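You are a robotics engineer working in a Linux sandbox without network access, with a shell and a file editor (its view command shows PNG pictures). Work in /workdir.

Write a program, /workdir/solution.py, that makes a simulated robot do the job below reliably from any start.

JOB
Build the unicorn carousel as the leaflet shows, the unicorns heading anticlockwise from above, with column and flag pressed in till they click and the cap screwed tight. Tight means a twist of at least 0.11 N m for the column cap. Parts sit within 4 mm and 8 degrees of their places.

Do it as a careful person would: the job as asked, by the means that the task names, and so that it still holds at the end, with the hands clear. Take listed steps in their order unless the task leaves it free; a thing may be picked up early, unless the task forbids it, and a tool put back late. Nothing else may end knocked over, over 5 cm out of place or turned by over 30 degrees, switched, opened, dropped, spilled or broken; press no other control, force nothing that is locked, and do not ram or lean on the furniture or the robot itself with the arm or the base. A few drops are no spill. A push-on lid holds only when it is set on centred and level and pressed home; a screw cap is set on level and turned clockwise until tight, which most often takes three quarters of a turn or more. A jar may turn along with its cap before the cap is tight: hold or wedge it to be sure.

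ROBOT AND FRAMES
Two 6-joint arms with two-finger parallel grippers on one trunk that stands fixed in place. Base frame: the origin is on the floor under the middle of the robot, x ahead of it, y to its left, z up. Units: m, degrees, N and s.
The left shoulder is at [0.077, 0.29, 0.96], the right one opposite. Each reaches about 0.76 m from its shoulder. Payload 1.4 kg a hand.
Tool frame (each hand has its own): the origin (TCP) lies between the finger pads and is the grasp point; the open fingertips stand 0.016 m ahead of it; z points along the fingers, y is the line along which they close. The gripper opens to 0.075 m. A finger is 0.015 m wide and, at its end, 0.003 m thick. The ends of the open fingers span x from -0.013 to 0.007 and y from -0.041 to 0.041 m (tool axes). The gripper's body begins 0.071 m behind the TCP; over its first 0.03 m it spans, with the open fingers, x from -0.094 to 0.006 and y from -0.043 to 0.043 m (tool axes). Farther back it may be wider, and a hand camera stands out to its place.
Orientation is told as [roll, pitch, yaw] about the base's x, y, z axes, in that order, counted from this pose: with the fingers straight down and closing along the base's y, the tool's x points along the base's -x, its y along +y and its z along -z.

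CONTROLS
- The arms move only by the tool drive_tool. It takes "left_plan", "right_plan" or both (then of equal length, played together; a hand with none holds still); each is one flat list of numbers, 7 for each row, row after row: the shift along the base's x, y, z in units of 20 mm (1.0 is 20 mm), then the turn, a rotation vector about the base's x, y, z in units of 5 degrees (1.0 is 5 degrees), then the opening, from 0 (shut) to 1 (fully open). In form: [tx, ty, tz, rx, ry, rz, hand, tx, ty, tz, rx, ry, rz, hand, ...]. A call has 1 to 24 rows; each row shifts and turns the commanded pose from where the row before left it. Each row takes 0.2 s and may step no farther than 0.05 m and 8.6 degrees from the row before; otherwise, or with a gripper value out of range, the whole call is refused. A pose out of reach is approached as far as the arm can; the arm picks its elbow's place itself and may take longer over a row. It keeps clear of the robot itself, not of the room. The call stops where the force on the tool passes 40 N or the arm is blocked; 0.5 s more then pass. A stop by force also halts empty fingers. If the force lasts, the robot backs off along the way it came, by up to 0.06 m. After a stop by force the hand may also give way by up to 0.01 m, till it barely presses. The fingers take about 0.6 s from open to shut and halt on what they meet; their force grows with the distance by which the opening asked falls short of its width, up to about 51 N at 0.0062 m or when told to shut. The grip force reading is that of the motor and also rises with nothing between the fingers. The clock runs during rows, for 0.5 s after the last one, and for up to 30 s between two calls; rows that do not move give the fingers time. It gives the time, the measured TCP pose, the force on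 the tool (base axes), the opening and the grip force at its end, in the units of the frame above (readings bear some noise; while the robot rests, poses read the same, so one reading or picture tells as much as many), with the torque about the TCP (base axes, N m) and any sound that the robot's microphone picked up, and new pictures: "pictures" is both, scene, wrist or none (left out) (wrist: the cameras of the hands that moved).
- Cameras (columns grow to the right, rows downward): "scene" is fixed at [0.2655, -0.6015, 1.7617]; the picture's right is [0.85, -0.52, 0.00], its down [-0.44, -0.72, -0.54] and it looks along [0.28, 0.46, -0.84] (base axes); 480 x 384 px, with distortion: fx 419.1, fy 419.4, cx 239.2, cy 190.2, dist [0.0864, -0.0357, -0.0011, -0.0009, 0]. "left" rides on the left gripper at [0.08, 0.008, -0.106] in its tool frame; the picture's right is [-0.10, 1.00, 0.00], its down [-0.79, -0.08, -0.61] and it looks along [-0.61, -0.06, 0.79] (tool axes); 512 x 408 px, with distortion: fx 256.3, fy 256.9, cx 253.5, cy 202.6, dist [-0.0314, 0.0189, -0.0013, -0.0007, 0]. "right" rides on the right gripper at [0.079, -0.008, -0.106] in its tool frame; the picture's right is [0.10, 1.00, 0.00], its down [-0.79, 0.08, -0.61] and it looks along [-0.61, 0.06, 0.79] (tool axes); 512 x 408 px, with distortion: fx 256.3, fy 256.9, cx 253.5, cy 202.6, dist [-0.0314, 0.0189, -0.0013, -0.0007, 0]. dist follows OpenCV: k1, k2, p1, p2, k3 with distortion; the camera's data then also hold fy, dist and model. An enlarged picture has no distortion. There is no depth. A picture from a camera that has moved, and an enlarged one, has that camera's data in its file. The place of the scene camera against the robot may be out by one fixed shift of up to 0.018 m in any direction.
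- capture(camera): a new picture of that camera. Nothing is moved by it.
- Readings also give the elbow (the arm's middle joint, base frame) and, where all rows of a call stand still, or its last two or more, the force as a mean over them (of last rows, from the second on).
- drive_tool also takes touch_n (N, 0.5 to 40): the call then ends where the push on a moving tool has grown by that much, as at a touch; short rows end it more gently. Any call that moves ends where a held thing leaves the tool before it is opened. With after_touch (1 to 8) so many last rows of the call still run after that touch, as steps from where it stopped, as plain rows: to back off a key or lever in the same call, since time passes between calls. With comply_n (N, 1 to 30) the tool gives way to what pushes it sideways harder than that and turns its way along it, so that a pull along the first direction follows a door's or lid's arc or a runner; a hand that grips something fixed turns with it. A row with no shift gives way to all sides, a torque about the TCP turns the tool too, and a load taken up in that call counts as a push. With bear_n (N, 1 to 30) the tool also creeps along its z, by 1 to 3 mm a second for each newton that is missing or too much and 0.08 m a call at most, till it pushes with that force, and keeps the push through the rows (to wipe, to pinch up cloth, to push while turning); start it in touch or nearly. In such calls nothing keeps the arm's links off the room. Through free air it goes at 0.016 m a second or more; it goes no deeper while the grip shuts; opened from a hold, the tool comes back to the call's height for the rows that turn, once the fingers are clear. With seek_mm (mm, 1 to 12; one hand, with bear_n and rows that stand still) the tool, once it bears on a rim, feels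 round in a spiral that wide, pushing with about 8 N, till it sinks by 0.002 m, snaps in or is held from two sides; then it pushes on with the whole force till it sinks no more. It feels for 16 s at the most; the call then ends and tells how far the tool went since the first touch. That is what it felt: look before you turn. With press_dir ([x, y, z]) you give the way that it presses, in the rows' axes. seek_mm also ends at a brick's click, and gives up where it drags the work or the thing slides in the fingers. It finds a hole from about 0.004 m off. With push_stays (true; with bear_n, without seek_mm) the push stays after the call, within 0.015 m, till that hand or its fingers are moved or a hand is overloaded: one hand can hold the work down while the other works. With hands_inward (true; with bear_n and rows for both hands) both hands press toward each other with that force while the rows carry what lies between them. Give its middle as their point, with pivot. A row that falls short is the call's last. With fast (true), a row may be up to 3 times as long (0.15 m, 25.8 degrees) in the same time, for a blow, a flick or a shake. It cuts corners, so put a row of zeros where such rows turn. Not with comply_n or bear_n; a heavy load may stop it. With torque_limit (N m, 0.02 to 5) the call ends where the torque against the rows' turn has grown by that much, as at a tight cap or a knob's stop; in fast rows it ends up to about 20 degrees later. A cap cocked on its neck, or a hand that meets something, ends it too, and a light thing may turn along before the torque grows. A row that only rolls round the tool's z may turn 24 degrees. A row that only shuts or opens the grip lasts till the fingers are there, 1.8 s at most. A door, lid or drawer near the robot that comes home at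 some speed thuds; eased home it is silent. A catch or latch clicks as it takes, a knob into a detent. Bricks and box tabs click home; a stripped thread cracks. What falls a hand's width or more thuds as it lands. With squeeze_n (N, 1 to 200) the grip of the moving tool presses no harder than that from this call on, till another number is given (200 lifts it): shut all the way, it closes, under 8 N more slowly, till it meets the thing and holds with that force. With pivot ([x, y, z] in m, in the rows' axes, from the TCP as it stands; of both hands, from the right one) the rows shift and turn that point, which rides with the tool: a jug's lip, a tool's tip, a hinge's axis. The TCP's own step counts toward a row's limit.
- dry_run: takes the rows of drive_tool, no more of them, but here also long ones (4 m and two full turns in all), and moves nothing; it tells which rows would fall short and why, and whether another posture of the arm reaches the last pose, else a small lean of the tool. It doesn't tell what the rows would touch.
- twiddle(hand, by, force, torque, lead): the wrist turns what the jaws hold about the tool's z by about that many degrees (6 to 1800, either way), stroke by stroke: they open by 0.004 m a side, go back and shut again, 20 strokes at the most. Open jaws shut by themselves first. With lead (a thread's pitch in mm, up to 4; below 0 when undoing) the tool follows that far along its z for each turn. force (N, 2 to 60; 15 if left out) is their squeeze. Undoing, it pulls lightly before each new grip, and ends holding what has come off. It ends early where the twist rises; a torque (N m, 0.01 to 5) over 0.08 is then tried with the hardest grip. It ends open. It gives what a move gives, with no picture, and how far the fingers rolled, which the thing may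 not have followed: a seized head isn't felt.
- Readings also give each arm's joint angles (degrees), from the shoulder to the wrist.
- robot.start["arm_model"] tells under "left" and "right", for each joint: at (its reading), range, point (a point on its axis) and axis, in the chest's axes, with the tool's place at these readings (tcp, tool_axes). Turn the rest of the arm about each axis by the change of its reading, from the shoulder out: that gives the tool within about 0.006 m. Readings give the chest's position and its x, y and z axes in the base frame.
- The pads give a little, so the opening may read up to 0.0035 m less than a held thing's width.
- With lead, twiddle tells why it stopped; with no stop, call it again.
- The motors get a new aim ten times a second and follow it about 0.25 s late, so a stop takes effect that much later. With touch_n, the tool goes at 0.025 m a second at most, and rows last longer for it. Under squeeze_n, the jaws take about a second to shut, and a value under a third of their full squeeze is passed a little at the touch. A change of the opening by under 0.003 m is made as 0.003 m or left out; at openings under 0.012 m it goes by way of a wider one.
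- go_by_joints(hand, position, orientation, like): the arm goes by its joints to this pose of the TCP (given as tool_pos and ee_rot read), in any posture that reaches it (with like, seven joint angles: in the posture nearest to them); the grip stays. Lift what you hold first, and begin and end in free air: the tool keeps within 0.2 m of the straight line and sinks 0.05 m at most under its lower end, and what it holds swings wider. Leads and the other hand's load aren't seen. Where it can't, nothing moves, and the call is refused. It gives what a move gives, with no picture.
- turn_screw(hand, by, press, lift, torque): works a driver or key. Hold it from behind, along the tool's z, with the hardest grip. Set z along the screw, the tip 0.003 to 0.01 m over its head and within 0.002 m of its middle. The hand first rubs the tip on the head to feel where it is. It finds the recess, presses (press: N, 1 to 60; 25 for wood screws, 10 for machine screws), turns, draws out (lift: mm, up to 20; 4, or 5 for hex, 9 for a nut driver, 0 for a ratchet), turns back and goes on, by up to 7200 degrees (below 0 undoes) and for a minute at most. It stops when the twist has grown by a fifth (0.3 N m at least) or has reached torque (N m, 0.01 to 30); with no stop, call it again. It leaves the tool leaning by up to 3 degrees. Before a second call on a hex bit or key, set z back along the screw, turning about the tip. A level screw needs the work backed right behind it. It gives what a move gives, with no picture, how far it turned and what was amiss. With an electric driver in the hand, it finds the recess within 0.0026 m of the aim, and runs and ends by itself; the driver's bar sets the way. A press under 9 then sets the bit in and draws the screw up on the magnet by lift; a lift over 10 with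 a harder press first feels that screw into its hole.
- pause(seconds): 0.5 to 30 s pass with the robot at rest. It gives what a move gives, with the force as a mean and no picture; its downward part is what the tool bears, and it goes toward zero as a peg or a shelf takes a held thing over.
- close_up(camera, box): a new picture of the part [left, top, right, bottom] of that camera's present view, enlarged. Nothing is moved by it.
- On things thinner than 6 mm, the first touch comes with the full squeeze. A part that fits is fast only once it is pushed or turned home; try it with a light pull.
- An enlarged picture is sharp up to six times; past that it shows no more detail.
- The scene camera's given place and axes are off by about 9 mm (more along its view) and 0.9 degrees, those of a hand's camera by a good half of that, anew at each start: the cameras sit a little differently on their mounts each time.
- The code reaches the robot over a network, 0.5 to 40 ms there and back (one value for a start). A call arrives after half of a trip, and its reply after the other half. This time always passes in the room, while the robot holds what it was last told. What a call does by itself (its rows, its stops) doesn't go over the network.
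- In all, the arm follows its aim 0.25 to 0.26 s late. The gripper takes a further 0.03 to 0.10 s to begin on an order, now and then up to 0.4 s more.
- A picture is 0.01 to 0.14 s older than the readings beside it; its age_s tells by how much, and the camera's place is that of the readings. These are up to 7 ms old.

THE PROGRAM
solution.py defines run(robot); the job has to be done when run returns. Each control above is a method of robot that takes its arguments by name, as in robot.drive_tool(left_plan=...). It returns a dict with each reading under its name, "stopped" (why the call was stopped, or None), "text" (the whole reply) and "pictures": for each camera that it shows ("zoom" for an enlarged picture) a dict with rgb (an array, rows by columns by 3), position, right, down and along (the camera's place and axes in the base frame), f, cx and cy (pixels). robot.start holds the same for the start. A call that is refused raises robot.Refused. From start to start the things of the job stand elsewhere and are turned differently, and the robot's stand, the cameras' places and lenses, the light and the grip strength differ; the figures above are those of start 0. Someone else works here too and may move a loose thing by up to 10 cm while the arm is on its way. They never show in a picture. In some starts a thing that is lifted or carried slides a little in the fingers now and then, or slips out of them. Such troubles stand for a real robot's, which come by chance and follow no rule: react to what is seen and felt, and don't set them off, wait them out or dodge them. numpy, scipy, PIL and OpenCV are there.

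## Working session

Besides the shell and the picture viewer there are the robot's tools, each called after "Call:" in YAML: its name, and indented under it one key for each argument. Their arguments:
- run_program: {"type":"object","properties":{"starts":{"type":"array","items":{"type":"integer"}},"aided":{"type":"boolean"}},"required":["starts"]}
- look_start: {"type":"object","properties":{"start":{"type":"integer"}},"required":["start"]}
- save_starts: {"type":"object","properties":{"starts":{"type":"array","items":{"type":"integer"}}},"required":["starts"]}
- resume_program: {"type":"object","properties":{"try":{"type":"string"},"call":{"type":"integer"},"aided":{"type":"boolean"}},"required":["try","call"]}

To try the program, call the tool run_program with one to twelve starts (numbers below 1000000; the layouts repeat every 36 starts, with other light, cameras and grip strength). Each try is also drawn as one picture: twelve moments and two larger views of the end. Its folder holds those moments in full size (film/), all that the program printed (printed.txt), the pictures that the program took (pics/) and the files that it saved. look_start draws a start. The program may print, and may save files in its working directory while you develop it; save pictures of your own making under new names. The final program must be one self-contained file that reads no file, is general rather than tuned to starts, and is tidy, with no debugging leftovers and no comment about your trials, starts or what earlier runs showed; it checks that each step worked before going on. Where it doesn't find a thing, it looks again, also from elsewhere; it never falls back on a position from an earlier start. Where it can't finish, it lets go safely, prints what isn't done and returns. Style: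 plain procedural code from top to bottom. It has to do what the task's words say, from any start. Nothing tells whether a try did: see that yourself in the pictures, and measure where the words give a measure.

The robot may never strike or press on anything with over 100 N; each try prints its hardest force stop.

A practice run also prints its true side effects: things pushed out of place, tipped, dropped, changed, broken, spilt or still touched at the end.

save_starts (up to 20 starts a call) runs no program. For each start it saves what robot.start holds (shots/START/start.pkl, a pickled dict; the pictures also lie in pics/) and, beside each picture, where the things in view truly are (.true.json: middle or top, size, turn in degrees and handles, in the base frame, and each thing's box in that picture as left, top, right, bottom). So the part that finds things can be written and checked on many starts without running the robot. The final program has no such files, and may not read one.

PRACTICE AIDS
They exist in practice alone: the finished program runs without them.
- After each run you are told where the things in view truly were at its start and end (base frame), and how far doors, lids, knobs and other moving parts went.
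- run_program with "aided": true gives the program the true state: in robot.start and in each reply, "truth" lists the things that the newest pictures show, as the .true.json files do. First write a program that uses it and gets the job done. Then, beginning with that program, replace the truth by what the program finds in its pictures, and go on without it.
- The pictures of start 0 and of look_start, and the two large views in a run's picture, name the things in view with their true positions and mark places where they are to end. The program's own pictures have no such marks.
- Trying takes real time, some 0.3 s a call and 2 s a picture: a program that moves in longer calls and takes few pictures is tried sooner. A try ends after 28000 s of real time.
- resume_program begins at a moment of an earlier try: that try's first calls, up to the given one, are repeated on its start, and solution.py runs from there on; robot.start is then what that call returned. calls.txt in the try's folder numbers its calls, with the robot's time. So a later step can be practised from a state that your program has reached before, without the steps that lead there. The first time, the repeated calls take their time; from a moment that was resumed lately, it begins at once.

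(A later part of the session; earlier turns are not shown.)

```bash
cd /workdir; cat src/80_handling.py
```

```text
# ------------------------------------------------------------------------------- handling parts

ROUGH = np.r_[[1.2 * MM] * 3, [2 * DEG] * 3]


def approach(arm, tool, opening, squeeze):
    """Bring the open hand to a short way from a pose among things, and give that place."""
    ready = way_out(arm, tool, opening, WORLD["things"])
    if ready is None:
        raise Trouble(f"no room for the {arm['side']} hand")
    set_jaws(arm, opening, squeeze_n=squeeze)
    travel(arm, solve_joints(arm["root"], ready))
    return ready


def draw_back(arm, obstacles):
    away = way_out(arm, tool_now(arm), arm["opening"], obstacles)
    glide(arm, shift(z=0.03) @ tool_now(arm) if away is None else away)


def grip(thing, plan):
    """Go to a part, check in a picture that it is still there, and grip it."""
    arm, before = plan["arm"], thing["pose"]
    park(other(arm))
    ready = approach(arm, before @ plan["hold"], plan["opening"], HOLDS[thing["kind"]][3])
    picture = snap(arm, middle_of(thing), thing["shape"]["radius"] + 0.02)
    share = refine(thing, [picture], [before], 5 * MM, (2.5, 3))
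    colours = colour_share([picture], thing)
    lay_down(thing, [picture])
    say("take", thing["kind"], arm["side"], f"share {share:.2f} colours {colours:.2f}", md(difference(thing["pose"], before)))  #D
    if share < 0.45 or colours < 0.15 or share + colours < 0.8:
        thing.update(pose=before, sure=False)
        raise Trouble(f"the {thing['kind']} is not where it was")
    tool = thing["pose"] @ plan["hold"]
    ready = shift(*(tool - before @ plan["hold"])[:3, 3]) @ ready
    if abs(carry(inv(ready), tool_now(arm)[:3, 3])[1]) > 1.5 * MM:
        glide(arm, ready)
    glide(arm, tool)
    settle(arm, tool, np.zeros(3), ROUGH, 2)
    set_jaws(arm, 0)
    say("  width", mm(arm["width"]), WORLD["reply"][arm["side"] + "_gripper_force"], md(difference(tool_now(arm), tool)))  #D
    arm.update(held=thing, grip=inv(plan["hold"]), taken=(thing["pose"], plan["hold"]))
    check_grip(arm)
    return arm


def take(thing, plan):
    arm = grip(thing, plan)
    glide(arm, shift(z=LIFT) @ thing["pose"] @ plan["hold"])
    check_grip(arm)


def holds_well(arm):
    width = HOLDS[arm["held"]["kind"]][0]
    return 0.8 * width - 2.5 < arm["width"] / MM < width + 2


def check_grip(arm):
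    if not holds_well(arm):
        raise Trouble(f"the hand is not holding the {arm['held']['kind']} properly")


def let_go(arm, thing):
    """Open the hand and draw it back from a thing."""
    width = max(HOLDS[thing["kind"]][0] * MM, arm["width"])
    arm["held"], thing["squash"] = None, np.eye(4)
    openings = np.minimum(width + np.array([14, 10, 6]) * MM, JAW)
    free = gaps(moved_balls(tool_now(arm), hand_balls(openings)), all_but(thing))
    set_jaws(arm, openings[np.argmax(np.minimum(free, 2.5 * MM))])
    draw_back(arm, WORLD["things"])


def set_down(arm, target):
    """Lay the held part on the table."""
    thing, tool = arm["held"], target @ inv(arm["grip"])
    travel(arm, solve_joints(arm["root"], shift(z=LIFT) @ tool))
    check_grip(arm)
    glide(arm, shift(z=-2 * MM) @ tool, learn=False)
    thing["pose"] = target
    let_go(arm, thing)


def shove(thing):
    """Push a part that cannot be gripped where it lies."""
    arm, (start, end) = plan_shove(thing)
    park(other(arm))
    approach(arm, start, 0.0, 10)
    glide(arm, start)
    settle(arm, start, 14 * MM * UP, ROUGH, 2)
    glide(arm, end, 0.005, False)
    draw_back(arm, all_but(thing))
    set_jaws(arm, 0.04)
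    thing["pose"] = shift(*0.6 * (end - start)[:3, 3]) @ thing["pose"]


def rearrange(thing, goal):
    """Set a part down in one of the goal's poses; if it cannot be taken, give it a push."""
    plan = plan_transfer(thing, goal)
    if plan:
        take(thing, plan)
        set_down(plan["arm"], plan["target"])
    else:
        shove(thing)


def stand_up(unicorn):
    """Take a unicorn that lies on its side by its chest and tail, and set it on its feet."""
    kind, places = unicorn["kind"], free_places(unicorn, 4000)
    unicorn["kind"] = "fallen unicorn"
    try:
        rearrange(unicorn, anywhere(places[lean(places) < DEG]))
    except Trouble:
        free_hands()
        raise
    finally:
        unicorn["kind"] = kind


def fetch(thing, goal):
    """Take a part so that it can go to its goal; if need be, lay it down better first."""
    for _ in range(5):
        plan = plan_transfer(thing, goal)
        if plan:
            take(thing, plan)
            return plan
        if thing["kind"] in UNICORNS and lean(thing["pose"]) > 45 * DEG:
            stand_up(thing)
        else:
            rearrange(thing, stopover(thing, goal))
        locate(thing)
    raise Trouble(f"the {thing['kind']} cannot be taken")


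def carousel():
    """The base and all that has been put on it, each after its carrier."""
    return things_of("base") + WORLD["built"]


def attach(thing, job):
    yaw = bearing((inv(job["carrier"]["pose"] @ job["seat"]) @ thing["pose"])[:3, 0])
    thing.update(carrier=job["carrier"], placed=True, sure=True, lean=np.eye(4),
                 seat=job["seat"] @ turn(Z, yaw * (job["kind"] != "pole")))
    WORLD["built"].append(thing)
    ride(carousel()[:-1])


def ride(fitted=()):
    """Put the models of the carousel's parts on their seats, except those that were just fitted."""
    for thing in carousel()[1:]:
        if not any(thing is one for one in fitted):
            thing["pose"] = thing["carrier"]["pose"] @ thing["seat"] @ thing["lean"]


def spin_model(angle):
    deck = things_of("deck")[0]
    deck.update(seat=deck["seat"] @ turn(Z, angle), pose=deck["pose"] @ turn(Z, angle))
    ride([deck])


def find_poles(pictures, span):
    """Find how far the deck has spun, up to span degrees, and how each pole leans in its hole.

    A pole is taken to stand as before unless the pictures clearly say otherwise.
    """
    deck = things_of("deck")[0]
    spins = np.arange(-span, span + 1)
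    tilts = lattice(*[np.linspace(-5, 5, 17) * DEG] * 2)
    tilts = tilts[norm(tilts, axis=1) < 5.1 * DEG]
    leans = shift(z=6 * MM) @ turn(X, tilts[:, 0]) @ turn(Y, tilts[:, 1]) @ shift(z=-6 * MM)
    totals, poles = -1.5 * np.minimum(abs(spins), 3), []
    for hole in np.array(HOLES) * MM:
        foot = deck["pose"] @ shift(*hole)
        moves = shift(*(carry(deck["pose"] @ turn(Z, spins * DEG), np.r_[hole, 0]) - foot[:3, 3]).T)
        standing_in = [pole for pole in riders(deck, "pole") if norm(pole["seat"][:2, 3] - hole) < MM]
        for picture in pictures if not standing_in else ():
            totals += rod_scores(picture, {"shape": SHAPES["hole"], "pose": foot}, moves)
        for pole in standing_in:
            options = np.r_[leans, pole["lean"][None]]
            motions = moves[:, None] @ deck["pose"] @ pole["seat"] @ options @ inv(pole["pose"])
            scores = sum(rod_scores(picture, one, motions) for picture in pictures
                         for one in [pole] + riders(pole, *STRAWS))
            change = norm(difference(options, pole["lean"])[:, 3:], axis=1) / DEG
            scores -= 2 * change + 2 * np.minimum(change, 1)
            totals += scores.max(1)
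            poles.append((pole, options[scores.argmax(1)]))
    for pole, best in poles:
        pole["lean"] = best[totals.argmax()]
    if abs(spins[totals.argmax()]) > 1.5: say("  spin found", spins[totals.argmax()], np.round(np.sort(totals)[[-1, -2, -5, 0]]))  #D
    spin_model(spins[totals.argmax()] * DEG)


def rod_scores(picture, thing, motions):
    """How much of a round thing's outline, filled with its colour, shows after each motion."""
    local, _, normals = projected(picture, thing)
    maps, poses = edge_maps(picture), motions @ thing["pose"]

    def indices(points):
        spots = np.round(pixels(picture, carry(poses, points))).astype(int) + SLIDE
        x, y = np.moveaxis(spots.clip(0, np.array(maps.shape[:0:-1]) - 1), -1, 0)
        return y, x

    edges = maps[(directions(normals), *indices(local))]
    if not thing["shape"]["paint"]:
        return edges.sum(-1)
    colour = np.pad(coloured(picture, thing["shape"]["paint"][0][0], 0.1)
                    * uncovered(picture, picture["loads"], False), SLIDE)
    return np.sum((0.25 + edges) * colour[indices(local * UP)], -1)


def riders(carrier, *kinds):
    return [thing for thing in carousel()[1:] if thing["carrier"] is carrier and thing["kind"] in kinds]


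def scene_for(thing, point):
    """The middle and radius of what has to be seen while a part's mouth is at a point."""
    base = carousel()[0]["pose"]
    if thing and thing["kind"] == "canopy":
        return carry(base, 0.11 * UP), 0.14
    if things_of("canopy")[0]["placed"]:
        return carry(base, 0.195 * UP), 0.075
    return point + 0.35 * (carry(base, 0.04 * UP) - point), 0.1


def watch(arm, thing, point, sweep):
    """Bring the other hand's camera to where it sees a point from another side than this one's.

    The canopy hides its place, so it is watched from low down, with all of the carousel.
    """
    watcher, (centre, radius) = other(arm), scene_for(thing, point)
    obstacles = WORLD["things"] + [one for joints in [*sweep, None] for one in arm_things(arm, joints)]
    around = np.vstack([carry(one["pose"], one["shape"]["corners"]) for one in carousel() + [thing]])
    around = RANDOM.choice(around[norm(around - centre, axis=1) < max(radius, 0.09)], 40)
    if thing["kind"] == "canopy":
        point, elevation, aims = centre, 0.2, [(0.09, (0.25, 0.45), (0, 30))] * 2
    else:
        elevation, aims = 0.5, [(size, (0.17, 0.38), (10, 65)) for size in (0.04, 0.07)]
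    postures = np.vstack([viewpoints(watcher, point, *one, obstacles) for one in aims])
    blinds = [] if thing["kind"] == "canopy" else all_but(thing)
    heights = (0.002, -0.02, -0.05) if thing["kind"] in STRAWS + UNICORNS else (0.002,)
    rings = point + np.vstack([circle(0.008, height, 8) for height in heights])
    mouth = sightlines(watcher, postures, rings, blinds)[0].mean(1)
    rest = sightlines(watcher, postures, around, [])[0].mean(1)
    ways = carry(tool_pose(watcher["root"], postures), watcher["mount"][:3, 3]) - point
    own = carry(tool_now(arm), arm["mount"][:3, 3]) - point
    across = abs(np.sin(bearing(ways) - bearing(own)))
    costs = (-3 * mouth - 4 * rest - 2.5 * across + 3 * norm(ways, axis=1)
             + 1.5 * abs(unit(ways)[:, 2] - elevation) + 0.1 * effort(watcher, postures))
    i = go_to_one(watcher, postures, costs)
    say("watch", f"seen {mouth[i]:.2f} {rest[i]:.2f} across {across[i]:.2f}", mm(ways[i]))  #D


def carousel_beliefs(parts, home, doubt):
    """That the base is within doubt mm of its home and that the other parts are on their seats."""
    return [near(parts[0], (doubt, doubt, 1.5), (0.3, 0.3, 0.1), home)] + [
        near(one, *LOOSENESS.get(one["kind"], (0.25, 0.5)), one["seat"] @ one["lean"], one["carrier"])
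        for one in parts[1:]]


def find_axle(pictures):
    """Fit the parts on the carousel's axis and give them.

    The last picture finds them. Then the first one's camera is taken to be right, so that all
    comes out in its arm's own frame.
    """
    axle = [one for one in carousel() if one["kind"] in ANCHORS]
    base, camera, home = axle[0], pictures[-1]["pose"], axle[0]["home"]
    for attempt in range(5):
        jitter = RANDOM.normal(0, min(attempt, 1), 6) * np.r_[[2 * MM] * 3, DEG, DEG, 0]
        base["pose"], pictures[-1]["pose"] = nudged(home, jitter), camera
        ride()
        fit(pictures[-1:], [(axle, (8 + 4 * attempt) * MM)], carousel_beliefs(axle, home, 3 + 2 * attempt))
        fit(pictures, [(axle, 5 * MM)], carousel_beliefs(axle, home, 1 + attempt)
            + [near(picture, 2, 0.4) for picture in pictures[1:]])
        ride(axle)
        say("  axle", f"{share_of(axle, 0):.2f} {share_of(axle, -1):.2f}", sum(one["points"] for one in axle), "base", md(difference(base["pose"], home)), "cam", md(difference(pictures[-1]["pose"], camera)))  #D
        if share_of(axle) > 0.7 - 0.04 * attempt:
            if attempt > 1 or share_of(axle[:2], 0) > 0.5:
                base["home"] = shift(*base["pose"][:2, 3], TABLE)
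            return axle
    base["pose"] = home
    ride()
    raise Trouble("the carousel is not as it was")


def look(arm, point, thing=None, spread=(1, 1), span=9, alone=False):
    """Fit the carousel, and a thing that may be off by spread, in both hands' pictures or in this
    one's alone. The deck may have spun by span degrees."""
    pictures = [snap(one, *scene_for(thing, point)) for one in (arm, other(arm))[:2 - alone]]
    looked(pictures, arm, thing, spread, span)  #D
    study(pictures, thing, spread, span)
    if thing and thing is arm["held"]:
        check_grip(arm)
        if share_of([thing]) < 0.5:
            find_in_hand(arm, pictures)
        arm["grip"] = inv(tool_now(arm)) @ thing["pose"]
    return pictures


def find_in_hand(arm, pictures):
    """Find the held part anew; it may have slid or swung between the pads."""
    thing, pads = arm["held"], tool_now(arm) @ shift(z=8 * MM)
    before, old = thing["pose"], share_of([thing])
    guesses = [pads @ turn(Y, swing * DEG) @ inv(pads) @ before for swing in (0, -7, 7, -15, 15, -25, 25)]
    share = refine(thing, pictures, guesses, 0.012, (6, 6))
    say("in hand", f"{old:.2f} -> {share:.2f}", md(difference(thing["pose"], before)))  #D
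    if share < max(old + 0.12, 0.5):
        thing["pose"] = before
        if old < 0.3:
            raise Trouble(f"the {thing['kind']} is not to be seen in the hand")


def study(pictures, thing, spread, span):
    cameras = [near(picture, 2, 0.4) for picture in pictures[1:]]
    group = find_axle(pictures)
    base, decks = group[0], group[1:2]
    poles = []
    if decks and not things_of("canopy")[0]["placed"]:
        find_poles(pictures, span)
        poles = riders(decks[0], "pole")
        straws = [one for pole in poles for one in riders(pole, *STRAWS)]
        group = group + poles + straws
    searches, beliefs = [(group, 0)], carousel_beliefs(group, base["home"], 1) + cameras
    if thing:
        was = thing["pose"]  #D
        searches.append(([thing], 2.5 * spread[0] * MM))
        beliefs.append(near(thing, *spread))
    fit(pictures, searches, beliefs)
    for deck in decks:
        spin = bearing((inv(base["pose"] @ deck["seat"]) @ deck["pose"])[:3, 0])
        deck["seat"] = deck["seat"] @ turn(Z, spin)
    for pole in poles:
        axis = (inv(pole["carrier"]["pose"] @ pole["seat"]) @ pole["pose"])[:3, 2]
        pole["lean"] = standing(6 * MM * UP, axis, (1, 0, 0)) @ shift(z=-6 * MM)
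    ride(group)
    if thing: say("look", thing["kind"], thing["match"], thing["points"], md(difference(thing["pose"], was)))  #D
    if poles: say("  poles", *[f"{share_of([p]):.2f}{dg(difference(p['lean'], np.eye(4))[3:5]).round(1)}" for p in poles])  #D


def target_for(job, thing, height):
    """Where a held part has to be at this height in its carrier's frame.

    Round parts keep their yaw. A leaning pole is met at its top and then stood upright.
    """
    carrier, way = job["carrier"], FITS[job["kind"]]
    place = job["seat"] @ shift(z=(height + way.mouth - way.seated) * MM)
    pose = carrier["pose"] @ inv(carrier["lean"]) @ place
    if height > way.meets - 10:
        pose[:3, 3] = (carrier["pose"] @ place)[:3, 3]
    yaw = 0.0 if "unicorn" in job["kind"] else bearing((inv(pose) @ thing["pose"])[:3, 0])
    return pose @ turn(Z, yaw) @ shift(z=-way.mouth * MM)


def mouth_of(thing, pose=None):
    return carry(thing["pose"] if pose is None else pose, FITS[thing["kind"]].mouth * MM * UP)


def bring(arm, job):
    """Carry the held part to above its place, and the other hand to where it can watch."""
    thing, goal = arm["held"], goal_for(job)
    park(other(arm))
    options = ways_to_put(arm, job["kind"], inv(arm["grip"])[None], np.zeros(1), goal, all_but(thing))
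    if not options:
        raise Trouble(f"the {job['kind']} cannot be put on with this grip")
    tool = goal["poses"][options[0][1]] @ inv(arm["grip"])
    sweep = upward(arm, tool[None], np.linspace(goal["rise"], 0, 3))[0]
    travel(arm, sweep[0])
    check_grip(arm)
    watch(arm, thing, mouth_of(thing, target_for(job, thing, FITS[job["kind"]].meets)), sweep)


def aim(arm, job):
    """Bring the held part's mouth to just above its carrier's, checked in pictures.

    Its last way down is to be made by the shoulder alone, whose arc is allowed for. It is aimed a
    little short, for the soft wrist lets it slide outward as soon as it touches.
    """
    thing, way = arm["held"], FITS[job["kind"]]
    yaw = 3 if "unicorn" in job["kind"] else 20
    tolerance = np.r_[way.slack * MM, way.slack * MM, 1.3 * MM, DEG, DEG, yaw * DEG]
    for attempt in range(5):
        target, point = target_for(job, thing, way.meets), mouth_of(thing, arm["grip"])
        joints = solve_joints(arm["root"], target @ inv(arm["grip"]))
        if np.isnan(joints).any():
            raise Trouble(f"the place of the {job['kind']} is out of reach")
        frames = link_frames(arm["root"], joints)
        x, y, z = jacobian(frames, carry(frames[6], point))[:3] @ give_for(arm, joints, point, UP)
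        joints[1] -= 2.5 * MM / norm((target[:3, 3] - arm["root"][:3, 3])[:2])
        short = np.array([x, y]) * -0.7 * MM / max(np.hypot(x, y), z) * (way.released < way.meets)
        goal = shift(*short) @ tool_pose(arm["root"], joints)
        error = difference(goal @ shift(*point), tool_now(arm) @ shift(*point))
        say("aim", attempt, md(error))  #D
        if attempt and abs(error / tolerance).max() < 1.2 + 0.15 * attempt:
            return
        if norm(error[:3]) > 6 * MM:
            glide(arm, shift(z=2 * MM) @ goal)
        settle(arm, goal, point, tolerance, 5)
        say("  settled", md(difference(goal @ shift(*point), tool_now(arm) @ shift(*point))))  #D
        look(arm, mouth_of(thing, target), thing)


def offset_of(job, thing, height):
    """Where a part's mouth is, in mm, from where it ought to be at a height."""
    target = target_for(job, thing, height)
    return (mouth_of(thing) - mouth_of(thing, target)) @ target[:3, :3] / MM


def is_engaged(job, thing):
    offset = offset_of(job, thing, FITS[job["kind"]].meets)
    return offset[2] < -2.6 and norm(offset[:2]) < 4.2


def engage(arm, job):
    """Get the held part started on its carrier. If it stops on the chamfer, it is steered in."""
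    thing, meets = arm["held"], FITS[job["kind"]].meets
    for _ in range(4):
        aim(arm, job)
        for depth in (4, 6, 7):
            if depth < 7:
                plunge(arm, job, depth)
            else:
                lower(arm, job, meets - depth)
            look(arm, mouth_of(thing), thing, (1, 2))
            offset = offset_of(job, thing, meets)
            say("engage", offset)  #D
            if is_engaged(job, thing):
                return
            if norm(offset[:2]) > 2.2 or (depth > 4 and offset[2] > -0.8):
                break
        glide(arm, shift(z=(7 - offset[2]) * MM) @ tool_now(arm))
        look(arm, mouth_of(thing), thing, (2, 3))
    raise Trouble(f"the {job['kind']} does not go on")


def height_of(job, thing):
    """How high a part is in its carrier's frame, in mm."""
    return carry(inv(job["carrier"]["pose"]), thing["pose"][:3, 3])[2] / MM


def plunge(arm, job, depth):
    """Lower the held part into its carrier's mouth with the shoulder alone."""
    way = np.array([0, 1, 0, 0, 0, 0])
    drop = (height_of(job, arm["held"]) - FITS[job["kind"]].meets + depth) * MM
    joints = posture(arm)
    angle = drop / norm((arm["held"]["pose"][:3, 3] - arm["root"][:3, 3])[:2])
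    rows = [np.where(way, command_for(arm, joints + way * angle * part, way), arm["command"])
            for part in (0, 0.3, 0.55, 0.8, 1)]
    drive(arm, rows)
    say("plunge", f"{height_of(job, arm['held']) - FITS[job['kind']].meets:.1f}", dg(posture(arm) - joints), arm["wrench"])  #D


def lower(arm, job, height, force=0.0):
    """Slide the held part down to a height on its carrier, leaning on it with a force."""
    thing = arm["held"]
    target = target_for(job, thing, height)
    start, end = tool_now(arm), target @ inv(arm["grip"])
    step = difference(end, start)
    count = int(norm(step[:3]) / (5 * MM)) + 3
    path = solve_joints(arm["root"], np.array([nudged(start, step * part)
                                               for part in np.linspace(0, 1, count + 1)]))
    if leeway(path).min() < -3.5 * DEG:
        raise Trouble("the way down is out of reach")
    rows = [command_for(arm, joints, way) for joints, way in zip(path[1:], ways_along(path))]
    give = give_for(arm, path[-1], mouth_of(thing, arm["grip"]), -target[:3, 2])
    drive(arm, [row + give * min(0.3 * k, force, 1) for k, row in enumerate(rows)]
          + [rows[-1] + give * force])
    say("lower", force, f"{height_of(job, thing) - height:.1f}", md(difference(thing["pose"], target)), arm["wrench"])  #D


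def thread(arm, job):
    """Draw a straw or a unicorn a little way down its pole, so that the pole stands upright.

    It is to slide the rest of the way by itself; pushed, it would bind and tip the deck.
    """
    thing, height = arm["held"], FITS[job["kind"]].released
    lower(arm, job, height)
    for _ in range(3):
        look(arm, mouth_of(thing), thing, (1, 2))
        offset = offset_of(job, thing, height)
        say("thread", offset)  #D
        if norm(offset[:2]) < 1.3:
            break
        settle(arm, target_for(job, thing, height + offset[2]) @ inv(arm["grip"]),
               mouth_of(thing, arm["grip"]), np.r_[0.7 * MM, 0.7 * MM, 4 * MM, [1.5 * DEG] * 3], 2)


def press(arm, force):
    """Press the held part down for a moment. A stop of the arm only ends that."""
    rest = arm["command"]
    give = give_for(arm, posture(arm), mouth_of(arm["held"], arm["grip"]), -force * UP)
    try:
        drive(arm, [rest + give * part for part in (0.2, 0.5, 0.8, 1, 1, 1, 1, 0.7, 0.4, 0.15, 0)])
    except Stopped:
        pass
    say("press", force, dg(give), WORLD["clicked"], arm["wrench"])  #D


def seat(arm, job):
    """Push the held part home; the column and the flag have to click."""
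    thing, way, clicks = arm["held"], FITS[job["kind"]], job["kind"] in CLICKING
    for force in way.forces:
        lower(arm, job, way.released, 1.5 if clicks else force)
        if clicks and not WORLD["clicked"]:
            press(arm, force - 1.5)
        look(arm, mouth_of(thing), thing, (2, 3))
        offset = offset_of(job, thing, way.released)
        say("seat", force, offset)  #D
        if WORLD["clicked"] if clicks else offset[2] < 2.5:
            return
    raise Trouble(f"the {job['kind']} does not go home")
```

```bash
cd /workdir; cat src/85_turning.py src/90_steps.py src/99_run.py
```

```text
# ------------------------------------------------------------------------ turning about the axis

STEP = 5 * DEG
LEAD = 3.2 * MM / (2 * np.pi)                 # the cap's way down for each radian
TWIST, ENOUGH = 0.165, 0.14                 # N m aimed at and accepted; 0.11 is asked


def arcs(arm, point, opening, obstacles, wanted):
    """The best run of tool poses, STEP apart and anticlockwise, in which the fingertips grip an
    upright axis at a point; gives its cost, too."""
    headings = bearing(point - arm["root"][:3, 3]) + np.arange(-30, 31) * STEP
    best = (np.inf, None)
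    for tilt in np.arange(0, 71, 10) * DEG:
        tools = (shift(*point) @ hand_pose(headings, np.full(len(headings), tilt))
                 @ shift(-3 * MM, 0, -7 * MM))
        joints = solve_joints(arm["root"], tools)
        costs = awkwardness(joints)
        good = np.isfinite(costs)
        costs[good] += crowding(arm, joints[good], opening, obstacles)
        for length in range(3, min(int(abs(wanted) / STEP) + 2, 37)):
            runs = np.lib.stride_tricks.sliding_window_view(costs, length + 1).max(1)
            cost = runs.min() + 0.6 * np.ceil(abs(wanted) / STEP / length - 0.01)
            if cost < best[0]:
                best = (cost, tools[runs.argmin():][:length + 1])
    return best


def stroke(arm, tools):
    """Turn what stands between the jaws along a run of tool poses; gives by how much."""
    set_jaws(arm, 0)
    if not 0.02 < arm["width"] < 0.03:
        raise Trouble("the hand is not holding the column's neck")
    start = tool_now(arm)
    follow(arm, solve_joints(arm["root"], tools[1:]), 0.011, learn=False)
    angle = difference(tool_now(arm), start)[5]
    say("stroke", arm["side"], dg(angle), mm(arm["width"]), md(difference(tool_now(arm), tools[-1])))  #D
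    return angle


def spin_deck(angle):
    """Turn the deck, with all that is on it, by the column's neck."""
    column = things_of("column")[0]
    neck, opening = carry(column["pose"], 146 * MM * UP), 0.042
    arm, (_, tools) = min([(arm, arcs(arm, neck, opening, WORLD["things"], angle)) for arm in WORLD["arms"]],
                          key=lambda pair: pair[1][0])
    if tools is None:
        raise Trouble("the deck cannot be turned")
    tools = tools[::int(np.sign(angle))]
    park(other(arm))
    approach(arm, tools[0], opening, 8)
    glide(arm, tools[0])
    while True:
        run = tools[:round(abs(angle) / STEP) + 1]
        settle(arm, run[0], np.zeros(3), ROUGH, 2)
        turned = stroke(arm, run)
        spin_model(turned)
        angle -= turned
        set_jaws(arm, opening)
        if abs(angle) < 2 * STEP:
            break
        follow(arm, solve_joints(arm["root"], run[::-1][1:]), 0.02)
    draw_back(arm, WORLD["things"])


def rim_grips(arm):
    """Tool poses in which the fingertips pinch the deck's rim from above and below; best first."""
    around, skew, dip = RANDOM.uniform((0, -25, 10), (360, 25, 25), (4000, 3)).T * DEG
    tools = (things_of("deck")[0]["pose"] @ turn(Z, around) @ shift(75 * MM, 0, 7.5 * MM)
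             @ turn(Z, np.pi + skew) @ turn(Y, np.pi / 2 + dip)
             @ turn(Z, RANDOM.choice([-90, 90], len(dip)) * DEG)
             @ shift(-1.5 * MM, 0, (7.5 * np.sin(dip) - 12) * MM))
    joints = solve_joints(arm["root"], tools)
    costs = awkwardness(joints) + 2 * dip + abs(skew)
    good = cheapest(costs, 600)
    costs = costs[good] + crowding(arm, joints[good], 0.028, WORLD["things"])
    return [(costs[i], tools[good[i]]) for i in cheapest(costs, 12)]


def plan_screwing(point):
    """The arm that is to turn the cap, its strokes, and the pose in which the other one holds."""
    best = (np.inf, None, None, None)
    for holder in WORLD["arms"]:
        for cost, tool in rim_grips(holder):
            busy = arm_things(holder, solve_joints(holder["root"], tool))
            more, tools = arcs(other(holder), point, 0.044, WORLD["things"] + [
                {**one, "kind": "arm"} for one in busy], 2 * np.pi)
            if way_out(holder, tool, 0.028, WORLD["things"]) is not None:
                best = min(best, (cost + more, other(holder), tools, tool), key=lambda plan: plan[0])
    if best[1] is None:
        raise Trouble("the cap cannot be reached for screwing")
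    say("screwing", best[1]["side"], f"{best[0]:.1f}", len(best[2]), dg(np.arccos(-best[2][0, 2, 2])))  #D
    return best[1:]


def moment_about(arm, point, count):
    """The mean of some readings of the moment about the upright through a point of the tool."""
    wrenches = [arm["wrench"]]
    for _ in range(count - 1):
        take_readings(WORLD["robot"].pause(seconds=0.5))
        _DBG["calls"] += 1  #D
        wrenches.append(arm["wrench"])
    wrench = np.mean(wrenches, 0)
    return wrench[5] - np.cross(tool_now(arm)[:3, :3] @ point, wrench[:3])[2]


def screw_stroke(arm, tools, press, idle=None):
    """Turn along a run of tool poses, pressing down, till the twist has come up or stays high.

    Gives the twist after each step. The joints' friction shows in the readings, so the idle
    moments of strokes that met no resistance are taken off.
    """
    path = solve_joints(arm["root"], shift(z=-np.arange(len(tools)) * STEP * LEAD) @ tools)
    axis = carry(inv(tools[0]), carry(things_of("cap")[0]["pose"], 9.5 * MM * UP))
    twists, strain = [], []
    for k, way in enumerate(ways_along(path)):
        give = give_for(arm, path[k + 1], axis, -press * min(k / 2 + 0.5, 1) * UP,
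                        -sum(strain[-1:]) * UP)
        drive(arm, [command_for(arm, joints, way) + give
                    for joints in (path[k:k + 2].mean(0), path[k + 1])])
        if idle is None:
            twists.append(moment_about(arm, axis, 2))
            continue
        doubtful = strain or moment_about(arm, axis, 1) - idle[k] > 0.05
        twists.append(moment_about(arm, axis, 5 if doubtful else 1) - idle[k])
        strain = strain + twists[-1:] if twists[-1] > 0.05 else []
        if strain: _DBG.get("tell", lambda *a: 0)(f"  {k} {twists[-1]:.3f}", arm)  #D
        if twists[-1] > TWIST or len(strain) > 7:
            break
    drive(arm, [command_for(arm, path[k + 1], np.zeros(6)) + give * part for part in (0.6, 0.3, 0)])
    say("twists", np.round(1000 * np.array(twists)).astype(int), mm(arm["width"]))  #D
    return np.array(twists)


def screw_cap():
    """Hold the deck by its rim and turn the cap till it takes enough twist."""
    cap = things_of("cap")[0]
    planned = carry(cap["pose"], 6 * MM * UP)
    arm, tools, hold = plan_screwing(planned)
    holder, tools = other(arm), tools[::-1]
    park(arm)
    approach(holder, hold, 0.028, 15)
    glide(holder, hold)
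    settle(holder, hold, 12 * MM * UP, np.r_[MM, MM, 0.6 * MM, [2 * DEG] * 3], 4)
    set_jaws(holder, 0)
    if not 0.01 < holder["width"] < 0.02:
        raise Trouble("the hand is not holding the deck's rim")
    approach(arm, shift(z=6 * MM) @ tools[0], 0.044, 30)
    glide(arm, shift(z=6 * MM) @ tools[0])
    idles, press, turned, twists = [], 3.5, 0, [0]
    while twists[-1] < ENOUGH and press < 7 and turned < 1200 * DEG:
        look(arm, middle_of(cap), alone=True)
        cap["seat"][2, 3] = np.clip(height_of(cap, cap), 149, 156) * MM
        run = shift(*carry(cap["pose"], 9.5 * MM * UP) - planned) @ tools
        say("cap at", mm(cap["seat"][2, 3]), mm(cap["pose"][:3, 3] - carousel()[0]["pose"][:3, 3]))  #D
        settle(arm, run[0], np.zeros(3), ROUGH, 2)
        if not idles:
            idles.append(screw_stroke(arm, run, 0))
            follow(arm, solve_joints(arm["root"], run[::-1]), 0.025)
            continue
        set_jaws(arm, 0)
        if abs(arm["width"] / MM - HOLDS["cap"][0]) > 4:
            raise Trouble("the hand is not holding the cap properly")
        idle = np.mean(idles, 0)
        twists = screw_stroke(arm, run, press, idle)
        set_jaws(arm, 0.044)
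        _DBG.get("tell", lambda *a: 0)("open", arm)  #D
        turned += len(twists) * STEP
        cap["seat"][2, 3] -= len(twists) * STEP * LEAD
        if len(twists) < len(idle):
            press += 1.5
        elif twists[-3:].mean() < 0.04:
            idles.append(idle + twists)
        if twists[-1] < ENOUGH:
            follow(arm, solve_joints(arm["root"], run[len(twists)::-1]), 0.025)
    let_go(arm, cap)
    set_jaws(holder, 0.028)
    draw_back(holder, WORLD["things"])
    if twists[-1] < ENOUGH:
        raise Trouble("the cap does not get tight")
# ------------------------------------------------------------------------------------ the steps

def job_for(kind, carrier, hole=(0, 0), yaw=0.0):
    return {"kind": kind, "carrier": carrier,
            "seat": shift(*np.r_[hole, FITS[kind].seated] * MM) @ turn(Z, yaw)}


def offer(kind):
    """A loose part of this kind and, for each arm, grasps of it with their costs.

    Grasps that it takes a stopover to get are among them, at a price.
    """
    loose = [thing for thing in things_of(kind) if not thing["placed"]]
    thing = min(loose, key=lambda thing: thing.get("failures", 0) + norm(middle_of(thing) - middle_of(carousel()[0])))
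    holds, costs = [rows[:400] for rows in fitting_grasps(kind)]
    takes = [ways_to_take(arm, thing) for arm in WORLD["arms"]]
    return thing, [(arm, np.r_[own, holds], np.r_[own_costs, costs + 6])
                   for arm, (own, _, own_costs) in zip(WORLD["arms"], takes)]


def choose(jobs):
    """The job that is best done next, the part for it and the spin that the deck is to get first."""
    if "pole" not in (jobs[0]["kind"], jobs[0]["carrier"]["kind"]):
        return jobs[0], things_of(jobs[0]["kind"])[0], 0
    offers = {kind: offer(kind) for kind in sorted({job["kind"] for job in jobs})}
    best = (np.inf, 0, jobs[0])
    for spin in sorted(np.arange(-170, 181, 17.0) * DEG, key=abs):
        price = 1.5 * (spin != 0) + abs(spin) / (150 * DEG)
        if price + 1 > best[0]:
            break
        spin_model(spin)
        for job in jobs:
            thing, ways = offers[job["kind"]]
            for arm, holds, costs in ways:
                for *_, cost in ways_to_put(arm, job["kind"], holds, costs, goal_for(job), all_but(thing), 1):
                    best = min(best, (cost + price, spin, job), key=lambda option: option[0])
        spin_model(-spin)
    say("choose", best[2]["kind"], f"{best[0]:.1f}", dg(best[1]))  #D
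    return best[2], offers[best[2]["kind"]][0], best[1]


def put(job, thing):
    """Take a part, unless a hand has it already, set it on its carrier and let it go."""
    arm = holder_of(thing) or fetch(thing, goal_for(job))["arm"]
    thing["on its way"] = True
    bring(arm, job)
    say(arm["side"], dg(posture(arm)))  #D
    has_poles = any(pole["placed"] for pole in things_of("pole"))
    look(arm, mouth_of(thing), thing, (3, 3), 21 if has_poles else 45)
    if job["kind"] == "canopy":
        aim(arm, job)
    else:
        engage(arm, job)
        (thread if job["carrier"]["kind"] == "pole" else seat)(arm, job)
    let_go(arm, thing)
    return arm


def holder_of(thing):
    return next((arm for arm in WORLD["arms"] if arm["held"] is thing), None)


def find_on_carrier(job, thing, pictures):
    """Look for a part that was let go at its seat, then higher up; tells whether it is there."""
    way, scores = FITS[job["kind"]], []
    poses = [target_for(job, thing, height) for height in np.arange(way.seated, way.clear + 2, 2)]
    for thing["pose"] in poses:
        scores.append(colour_share(pictures, thing))
    for thing["pose"] in (poses[0], poses[np.argmax(scores)], poses[-1]):
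        study(pictures, thing, (2, 4), 9)
        share, colours = share_of([thing]), colour_share(pictures, thing)
        say("ON", f"share {share:.2f} colours {colours:.2f} of {max(scores):.2f}", md(difference(thing["pose"], poses[0])))  #D
        if share > 0.4 and colours > max(0.2, 0.6 * max(scores)) and share + colours > 0.85:
            thing["sure"] = True
            return True
    return False


def is_home(job, thing):
    """Whether a part that was found on its carrier sits as it should."""
    offset = offset_of(job, thing, FITS[job["kind"]].seated)
    spin = difference(thing["pose"], target_for(job, thing, FITS[job["kind"]].seated))[5]
    return (norm(offset[:2]) < 3.5 and abs(offset[2]) < 2.8 and abs(spin) < 5.5 * DEG
            and (job["kind"] not in CLICKING or WORLD["clicked"]))


def correct(job, thing):
    """Grip a part that is stuck on its carrier, or sits askew, and help it home."""
    way, height = FITS[job["kind"]], height_of(job, thing)
    plan = plan_transfer(thing, {"poses": target_for(job, thing, min(height, way.released))[None],
                                 "costs": np.zeros(1), "rise": 0.01})
    if plan is None:
        raise Trouble(f"the {job['kind']} is stuck out of reach")
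    arm = grip(thing, plan)
    watch(arm, thing, mouth_of(thing), [])
    if height > way.meets - 2:
        glide(arm, shift(z=5 * MM) @ tool_now(arm))
        look(arm, mouth_of(thing), thing, (3, 3))
        (aim if job["kind"] == "canopy" else engage)(arm, job)
    if way.forces:
        seat(arm, job)
    elif job["kind"] != "canopy" or height < way.meets - 2:
        lower(arm, job, max(way.seated + 1, min(height - 10, way.released)))
    let_go(arm, thing)
    return arm


def view_carousel(thing=None):
    """Pictures from two sides of the carousel, which may have been moved, taken by a free hand."""
    base, centre = carousel()[0], carry(carousel()[0]["pose"], 0.08 * UP)
    arm = min(WORLD["arms"], key=lambda arm: bool(arm["held"]) + norm(arm["stand"][:3, 3] - centre))
    park(other(arm))
    points = carry(thing["pose"], thing["shape"]["corners"][::3]) if thing else centre + circle(0.06, 0, 8)
    postures = viewpoints(arm, centre, 0.13, (0.3, 0.48), (20, 50))
    pictures = [snap(arm, centre, 0.15) for _ in tour(arm, postures, points, all_but(thing), 2, 0.42)]
    try:
        study(pictures, None, None, 45)
    except Trouble:
        mark = [one for one in carousel() if one["kind"] in ("base", "deck", "canopy")][-1]
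        moves = shift(*lattice(*[np.arange(-0.12, 0.121, 0.004)] * 2).T)
        for one in carousel():
            one["sure"] = False
        scores = support(pictures, evidence(pictures, mark), mark["shape"], moves @ mark["pose"])
        for one in carousel():
            one["sure"] = True
        base["home"] = moves[scores.sum(1).argmax()] @ base["home"]
        say("carousel moved", mm(moves[scores.sum(1).argmax()][:3, 3]))  #D
        study(pictures, None, None, 45)
    return pictures


def free_hands(job=None):
    """After a mishap, draw both hands back. A part that is still held well is lifted clear.

    One that is already on its carrier is let go instead: it might jam and lift that, too.
    """
    for arm in sorted(WORLD["arms"], key=lambda arm: -tool_now(arm)[2, 3]):
        thing = arm["held"]
        if thing and holds_well(arm) and job and not is_engaged(job, thing):
            near_by = norm(offset_of(job, thing, FITS[job["kind"]].seated)[:2]) < 25
            rise = (FITS[job["kind"]].clear + 14 - height_of(job, thing)) * MM if near_by else 0
            glide(arm, shift(z=max(rise, 0.01)) @ tool_now(arm))
        elif thing:
            let_go(arm, thing)
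        elif room(arm, posture(arm)[None])[0] < 0.02:
            set_jaws(arm, max(arm["opening"], arm["width"] + 0.012))
            draw_back(arm, WORLD["things"])


def lay_aside(arm):
    """Set the held part down in a free place, or else where it was taken from."""
    thing, (place, hold) = arm["held"], arm["taken"]
    places = free_places(thing)
    options = ways_to_put(arm, thing["kind"], inv(arm["grip"])[None], np.zeros(1),
                          anywhere(places), all_but(thing), 1)
    if options:
        place = places[options[0][1]]
    else:
        arm["grip"], place = inv(hold), shift(z=3 * MM) @ place
    park(other(arm))
    set_down(arm, place)
    thing["on its way"] = False


def recover(job, thing, regrip):
    """Find out where things are after a mishap; tells whether the part is on its carrier."""
    free_hands(job)
    if holder_of(thing) and regrip:
        lay_aside(holder_of(thing))
    if thing.get("on its way") and not holder_of(thing):
        last = thing["pose"]
        thing.update(pose=target_for(job, thing, FITS[job["kind"]].seated), sure=False)
        if find_on_carrier(job, thing, view_carousel(thing)):
            return True
        thing["pose"] = shift(z=TABLE + 0.02 - carry(last, thing["shape"]["middle"])[2]) @ last
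    else:
        view_carousel()
    if not holder_of(thing):
        thing["on its way"] = False
        locate(thing)
    return False


def install(jobs):
    """Put on a part for each of these jobs and check it; after a mishap, try again."""
    while jobs:
        job, thing, spin = choose(jobs)
        way = FITS[job["kind"]]
        say("PUT", job["kind"], f"real {_tm.time() - _DBG['t0']:.0f}")  #D
        on_carrier, mishap = False, None
        WORLD["clicked"] &= job["kind"] not in CLICKING
        for attempt in range(9):
            try:
                if mishap:
                    on_carrier, mishap = recover(job, thing, attempt % 3 != 1), None
                    if on_carrier and is_home(job, thing):
                        break
                    spin = 0 if on_carrier or holder_of(thing) else choose([job])[2]
                if spin:
                    spin_deck(spin)
                arm = (correct if on_carrier else put)(job, thing)
                thing["pose"] = target_for(job, thing, way.seated)
                pictures = [snap(one, *scene_for(thing, middle_of(thing))) for one in (arm, other(arm))]
                if find_on_carrier(job, thing, pictures) and is_home(job, thing):
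                    break
                raise Trouble(f"the {job['kind']} is not in its place")
            except Trouble as trouble:
                mishap = trouble
                say("MISHAP", trouble)  #D
        else:
            raise mishap
        attach(thing, job)
        jobs = [one for one in jobs if one is not job]
        if _DBG.get("save"): save_world(f"w{len(WORLD['built']):02d}")  #D


def make_room():
    """Move the parts that could not be taken beside the finished carousel farther off."""
    base = carousel()[0]["pose"]
    for thing in things_of(*STRAWS, "canopy", "cap", "crown", "flag"):
        finished = new_thing("carousel", base)
        cost = min(ways_to_take(arm, thing)[2].min(initial=np.inf) for arm in WORLD["arms"])
        WORLD["things"] = all_but(finished)
        say("room", thing["kind"], f"{cost:.1f}")  #D
        if cost > 4.5 and norm(middle_of(thing) - base[:3, 3]) < 0.25:
            places = free_places(thing)
            places = places[norm(places[:, :2, 3] - base[:2, 3], axis=1) > 0.24]
            try:
                plan = fetch(thing, anywhere(places))
                set_down(plan["arm"], plan["target"])
            except Trouble as trouble:
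                say("MISHAP", trouble)  #D
                free_hands()
            locate(thing)


def tighten():
    for attempt in range(4):
        try:
            if attempt:
                free_hands()
                view_carousel()
            return screw_cap()
        except Trouble as trouble:
            mishap = trouble
            say("MISHAP", trouble)  #D
    raise mishap


def stand_poles():
    deck = things_of("deck")[0]
    install([job_for("pole", deck, hole, 90 * DEG * (k + 1)) for k, hole in enumerate(HOLES)])


def thread_on_poles(*kinds):
    """One part on each pole, the kinds by turns, so that like ones stand opposite."""
    poles = sorted(things_of("pole"), key=lambda pole: bearing(pole["seat"][:3, 3]))
    install([job_for(kinds[k % 2], pole) for k, pole in enumerate(poles)])


def put_on(kind, carrier):
    install([job_for(kind, things_of(carrier)[0])])
STEPS = [("finding the parts", take_stock),
         ("making room", make_room),
         ("the bearing disc", put_on, "disc", "base"),
         ("the deck", put_on, "deck", "base"),
         ("the column", put_on, "column", "deck"),
         ("the poles", stand_poles),
         ("the straws", thread_on_poles, *STRAWS),
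         ("the unicorns", thread_on_poles, *UNICORNS),
         ("the canopy", put_on, "canopy", "column"),
         ("the cap", put_on, "cap", "column"),
         ("screwing the cap tight", tighten),
         ("the crown", put_on, "crown", "column"),
         ("the flag", put_on, "flag", "cap")]


def leave():
    """Lay down what is still held and draw the arms back."""
    for arm in WORLD["arms"]:
        try:
            if arm["held"] and holds_well(arm):
                lay_aside(arm)
            free_hands()
            park(arm)
        except Trouble as trouble:
            print(f"The {arm['side']} arm stays where it is: {trouble}.")


def run(robot):
    WORLD.update(robot=robot, arms=[new_arm("left", 1, robot.start), new_arm("right", -1, robot.start)])
    take_readings(robot.start)
    first = resumed(robot)  #D
    for number, (_, step, *arguments) in enumerate(STEPS):
        if number < first: continue  #D
        try:
            step(*arguments)
            if _DBG.get("save"): save_world(f"s{number + 1:02d}")  #D
        except (Trouble, robot.Refused) as trouble:
            print(f"Stopped, because {trouble}. Not done:", ", ".join(name for name, *_ in STEPS[number:]))
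            break
    else:
        print("The carousel is built.")
    leave()
    if _DBG.get("save"): save_world("end")  #D
```

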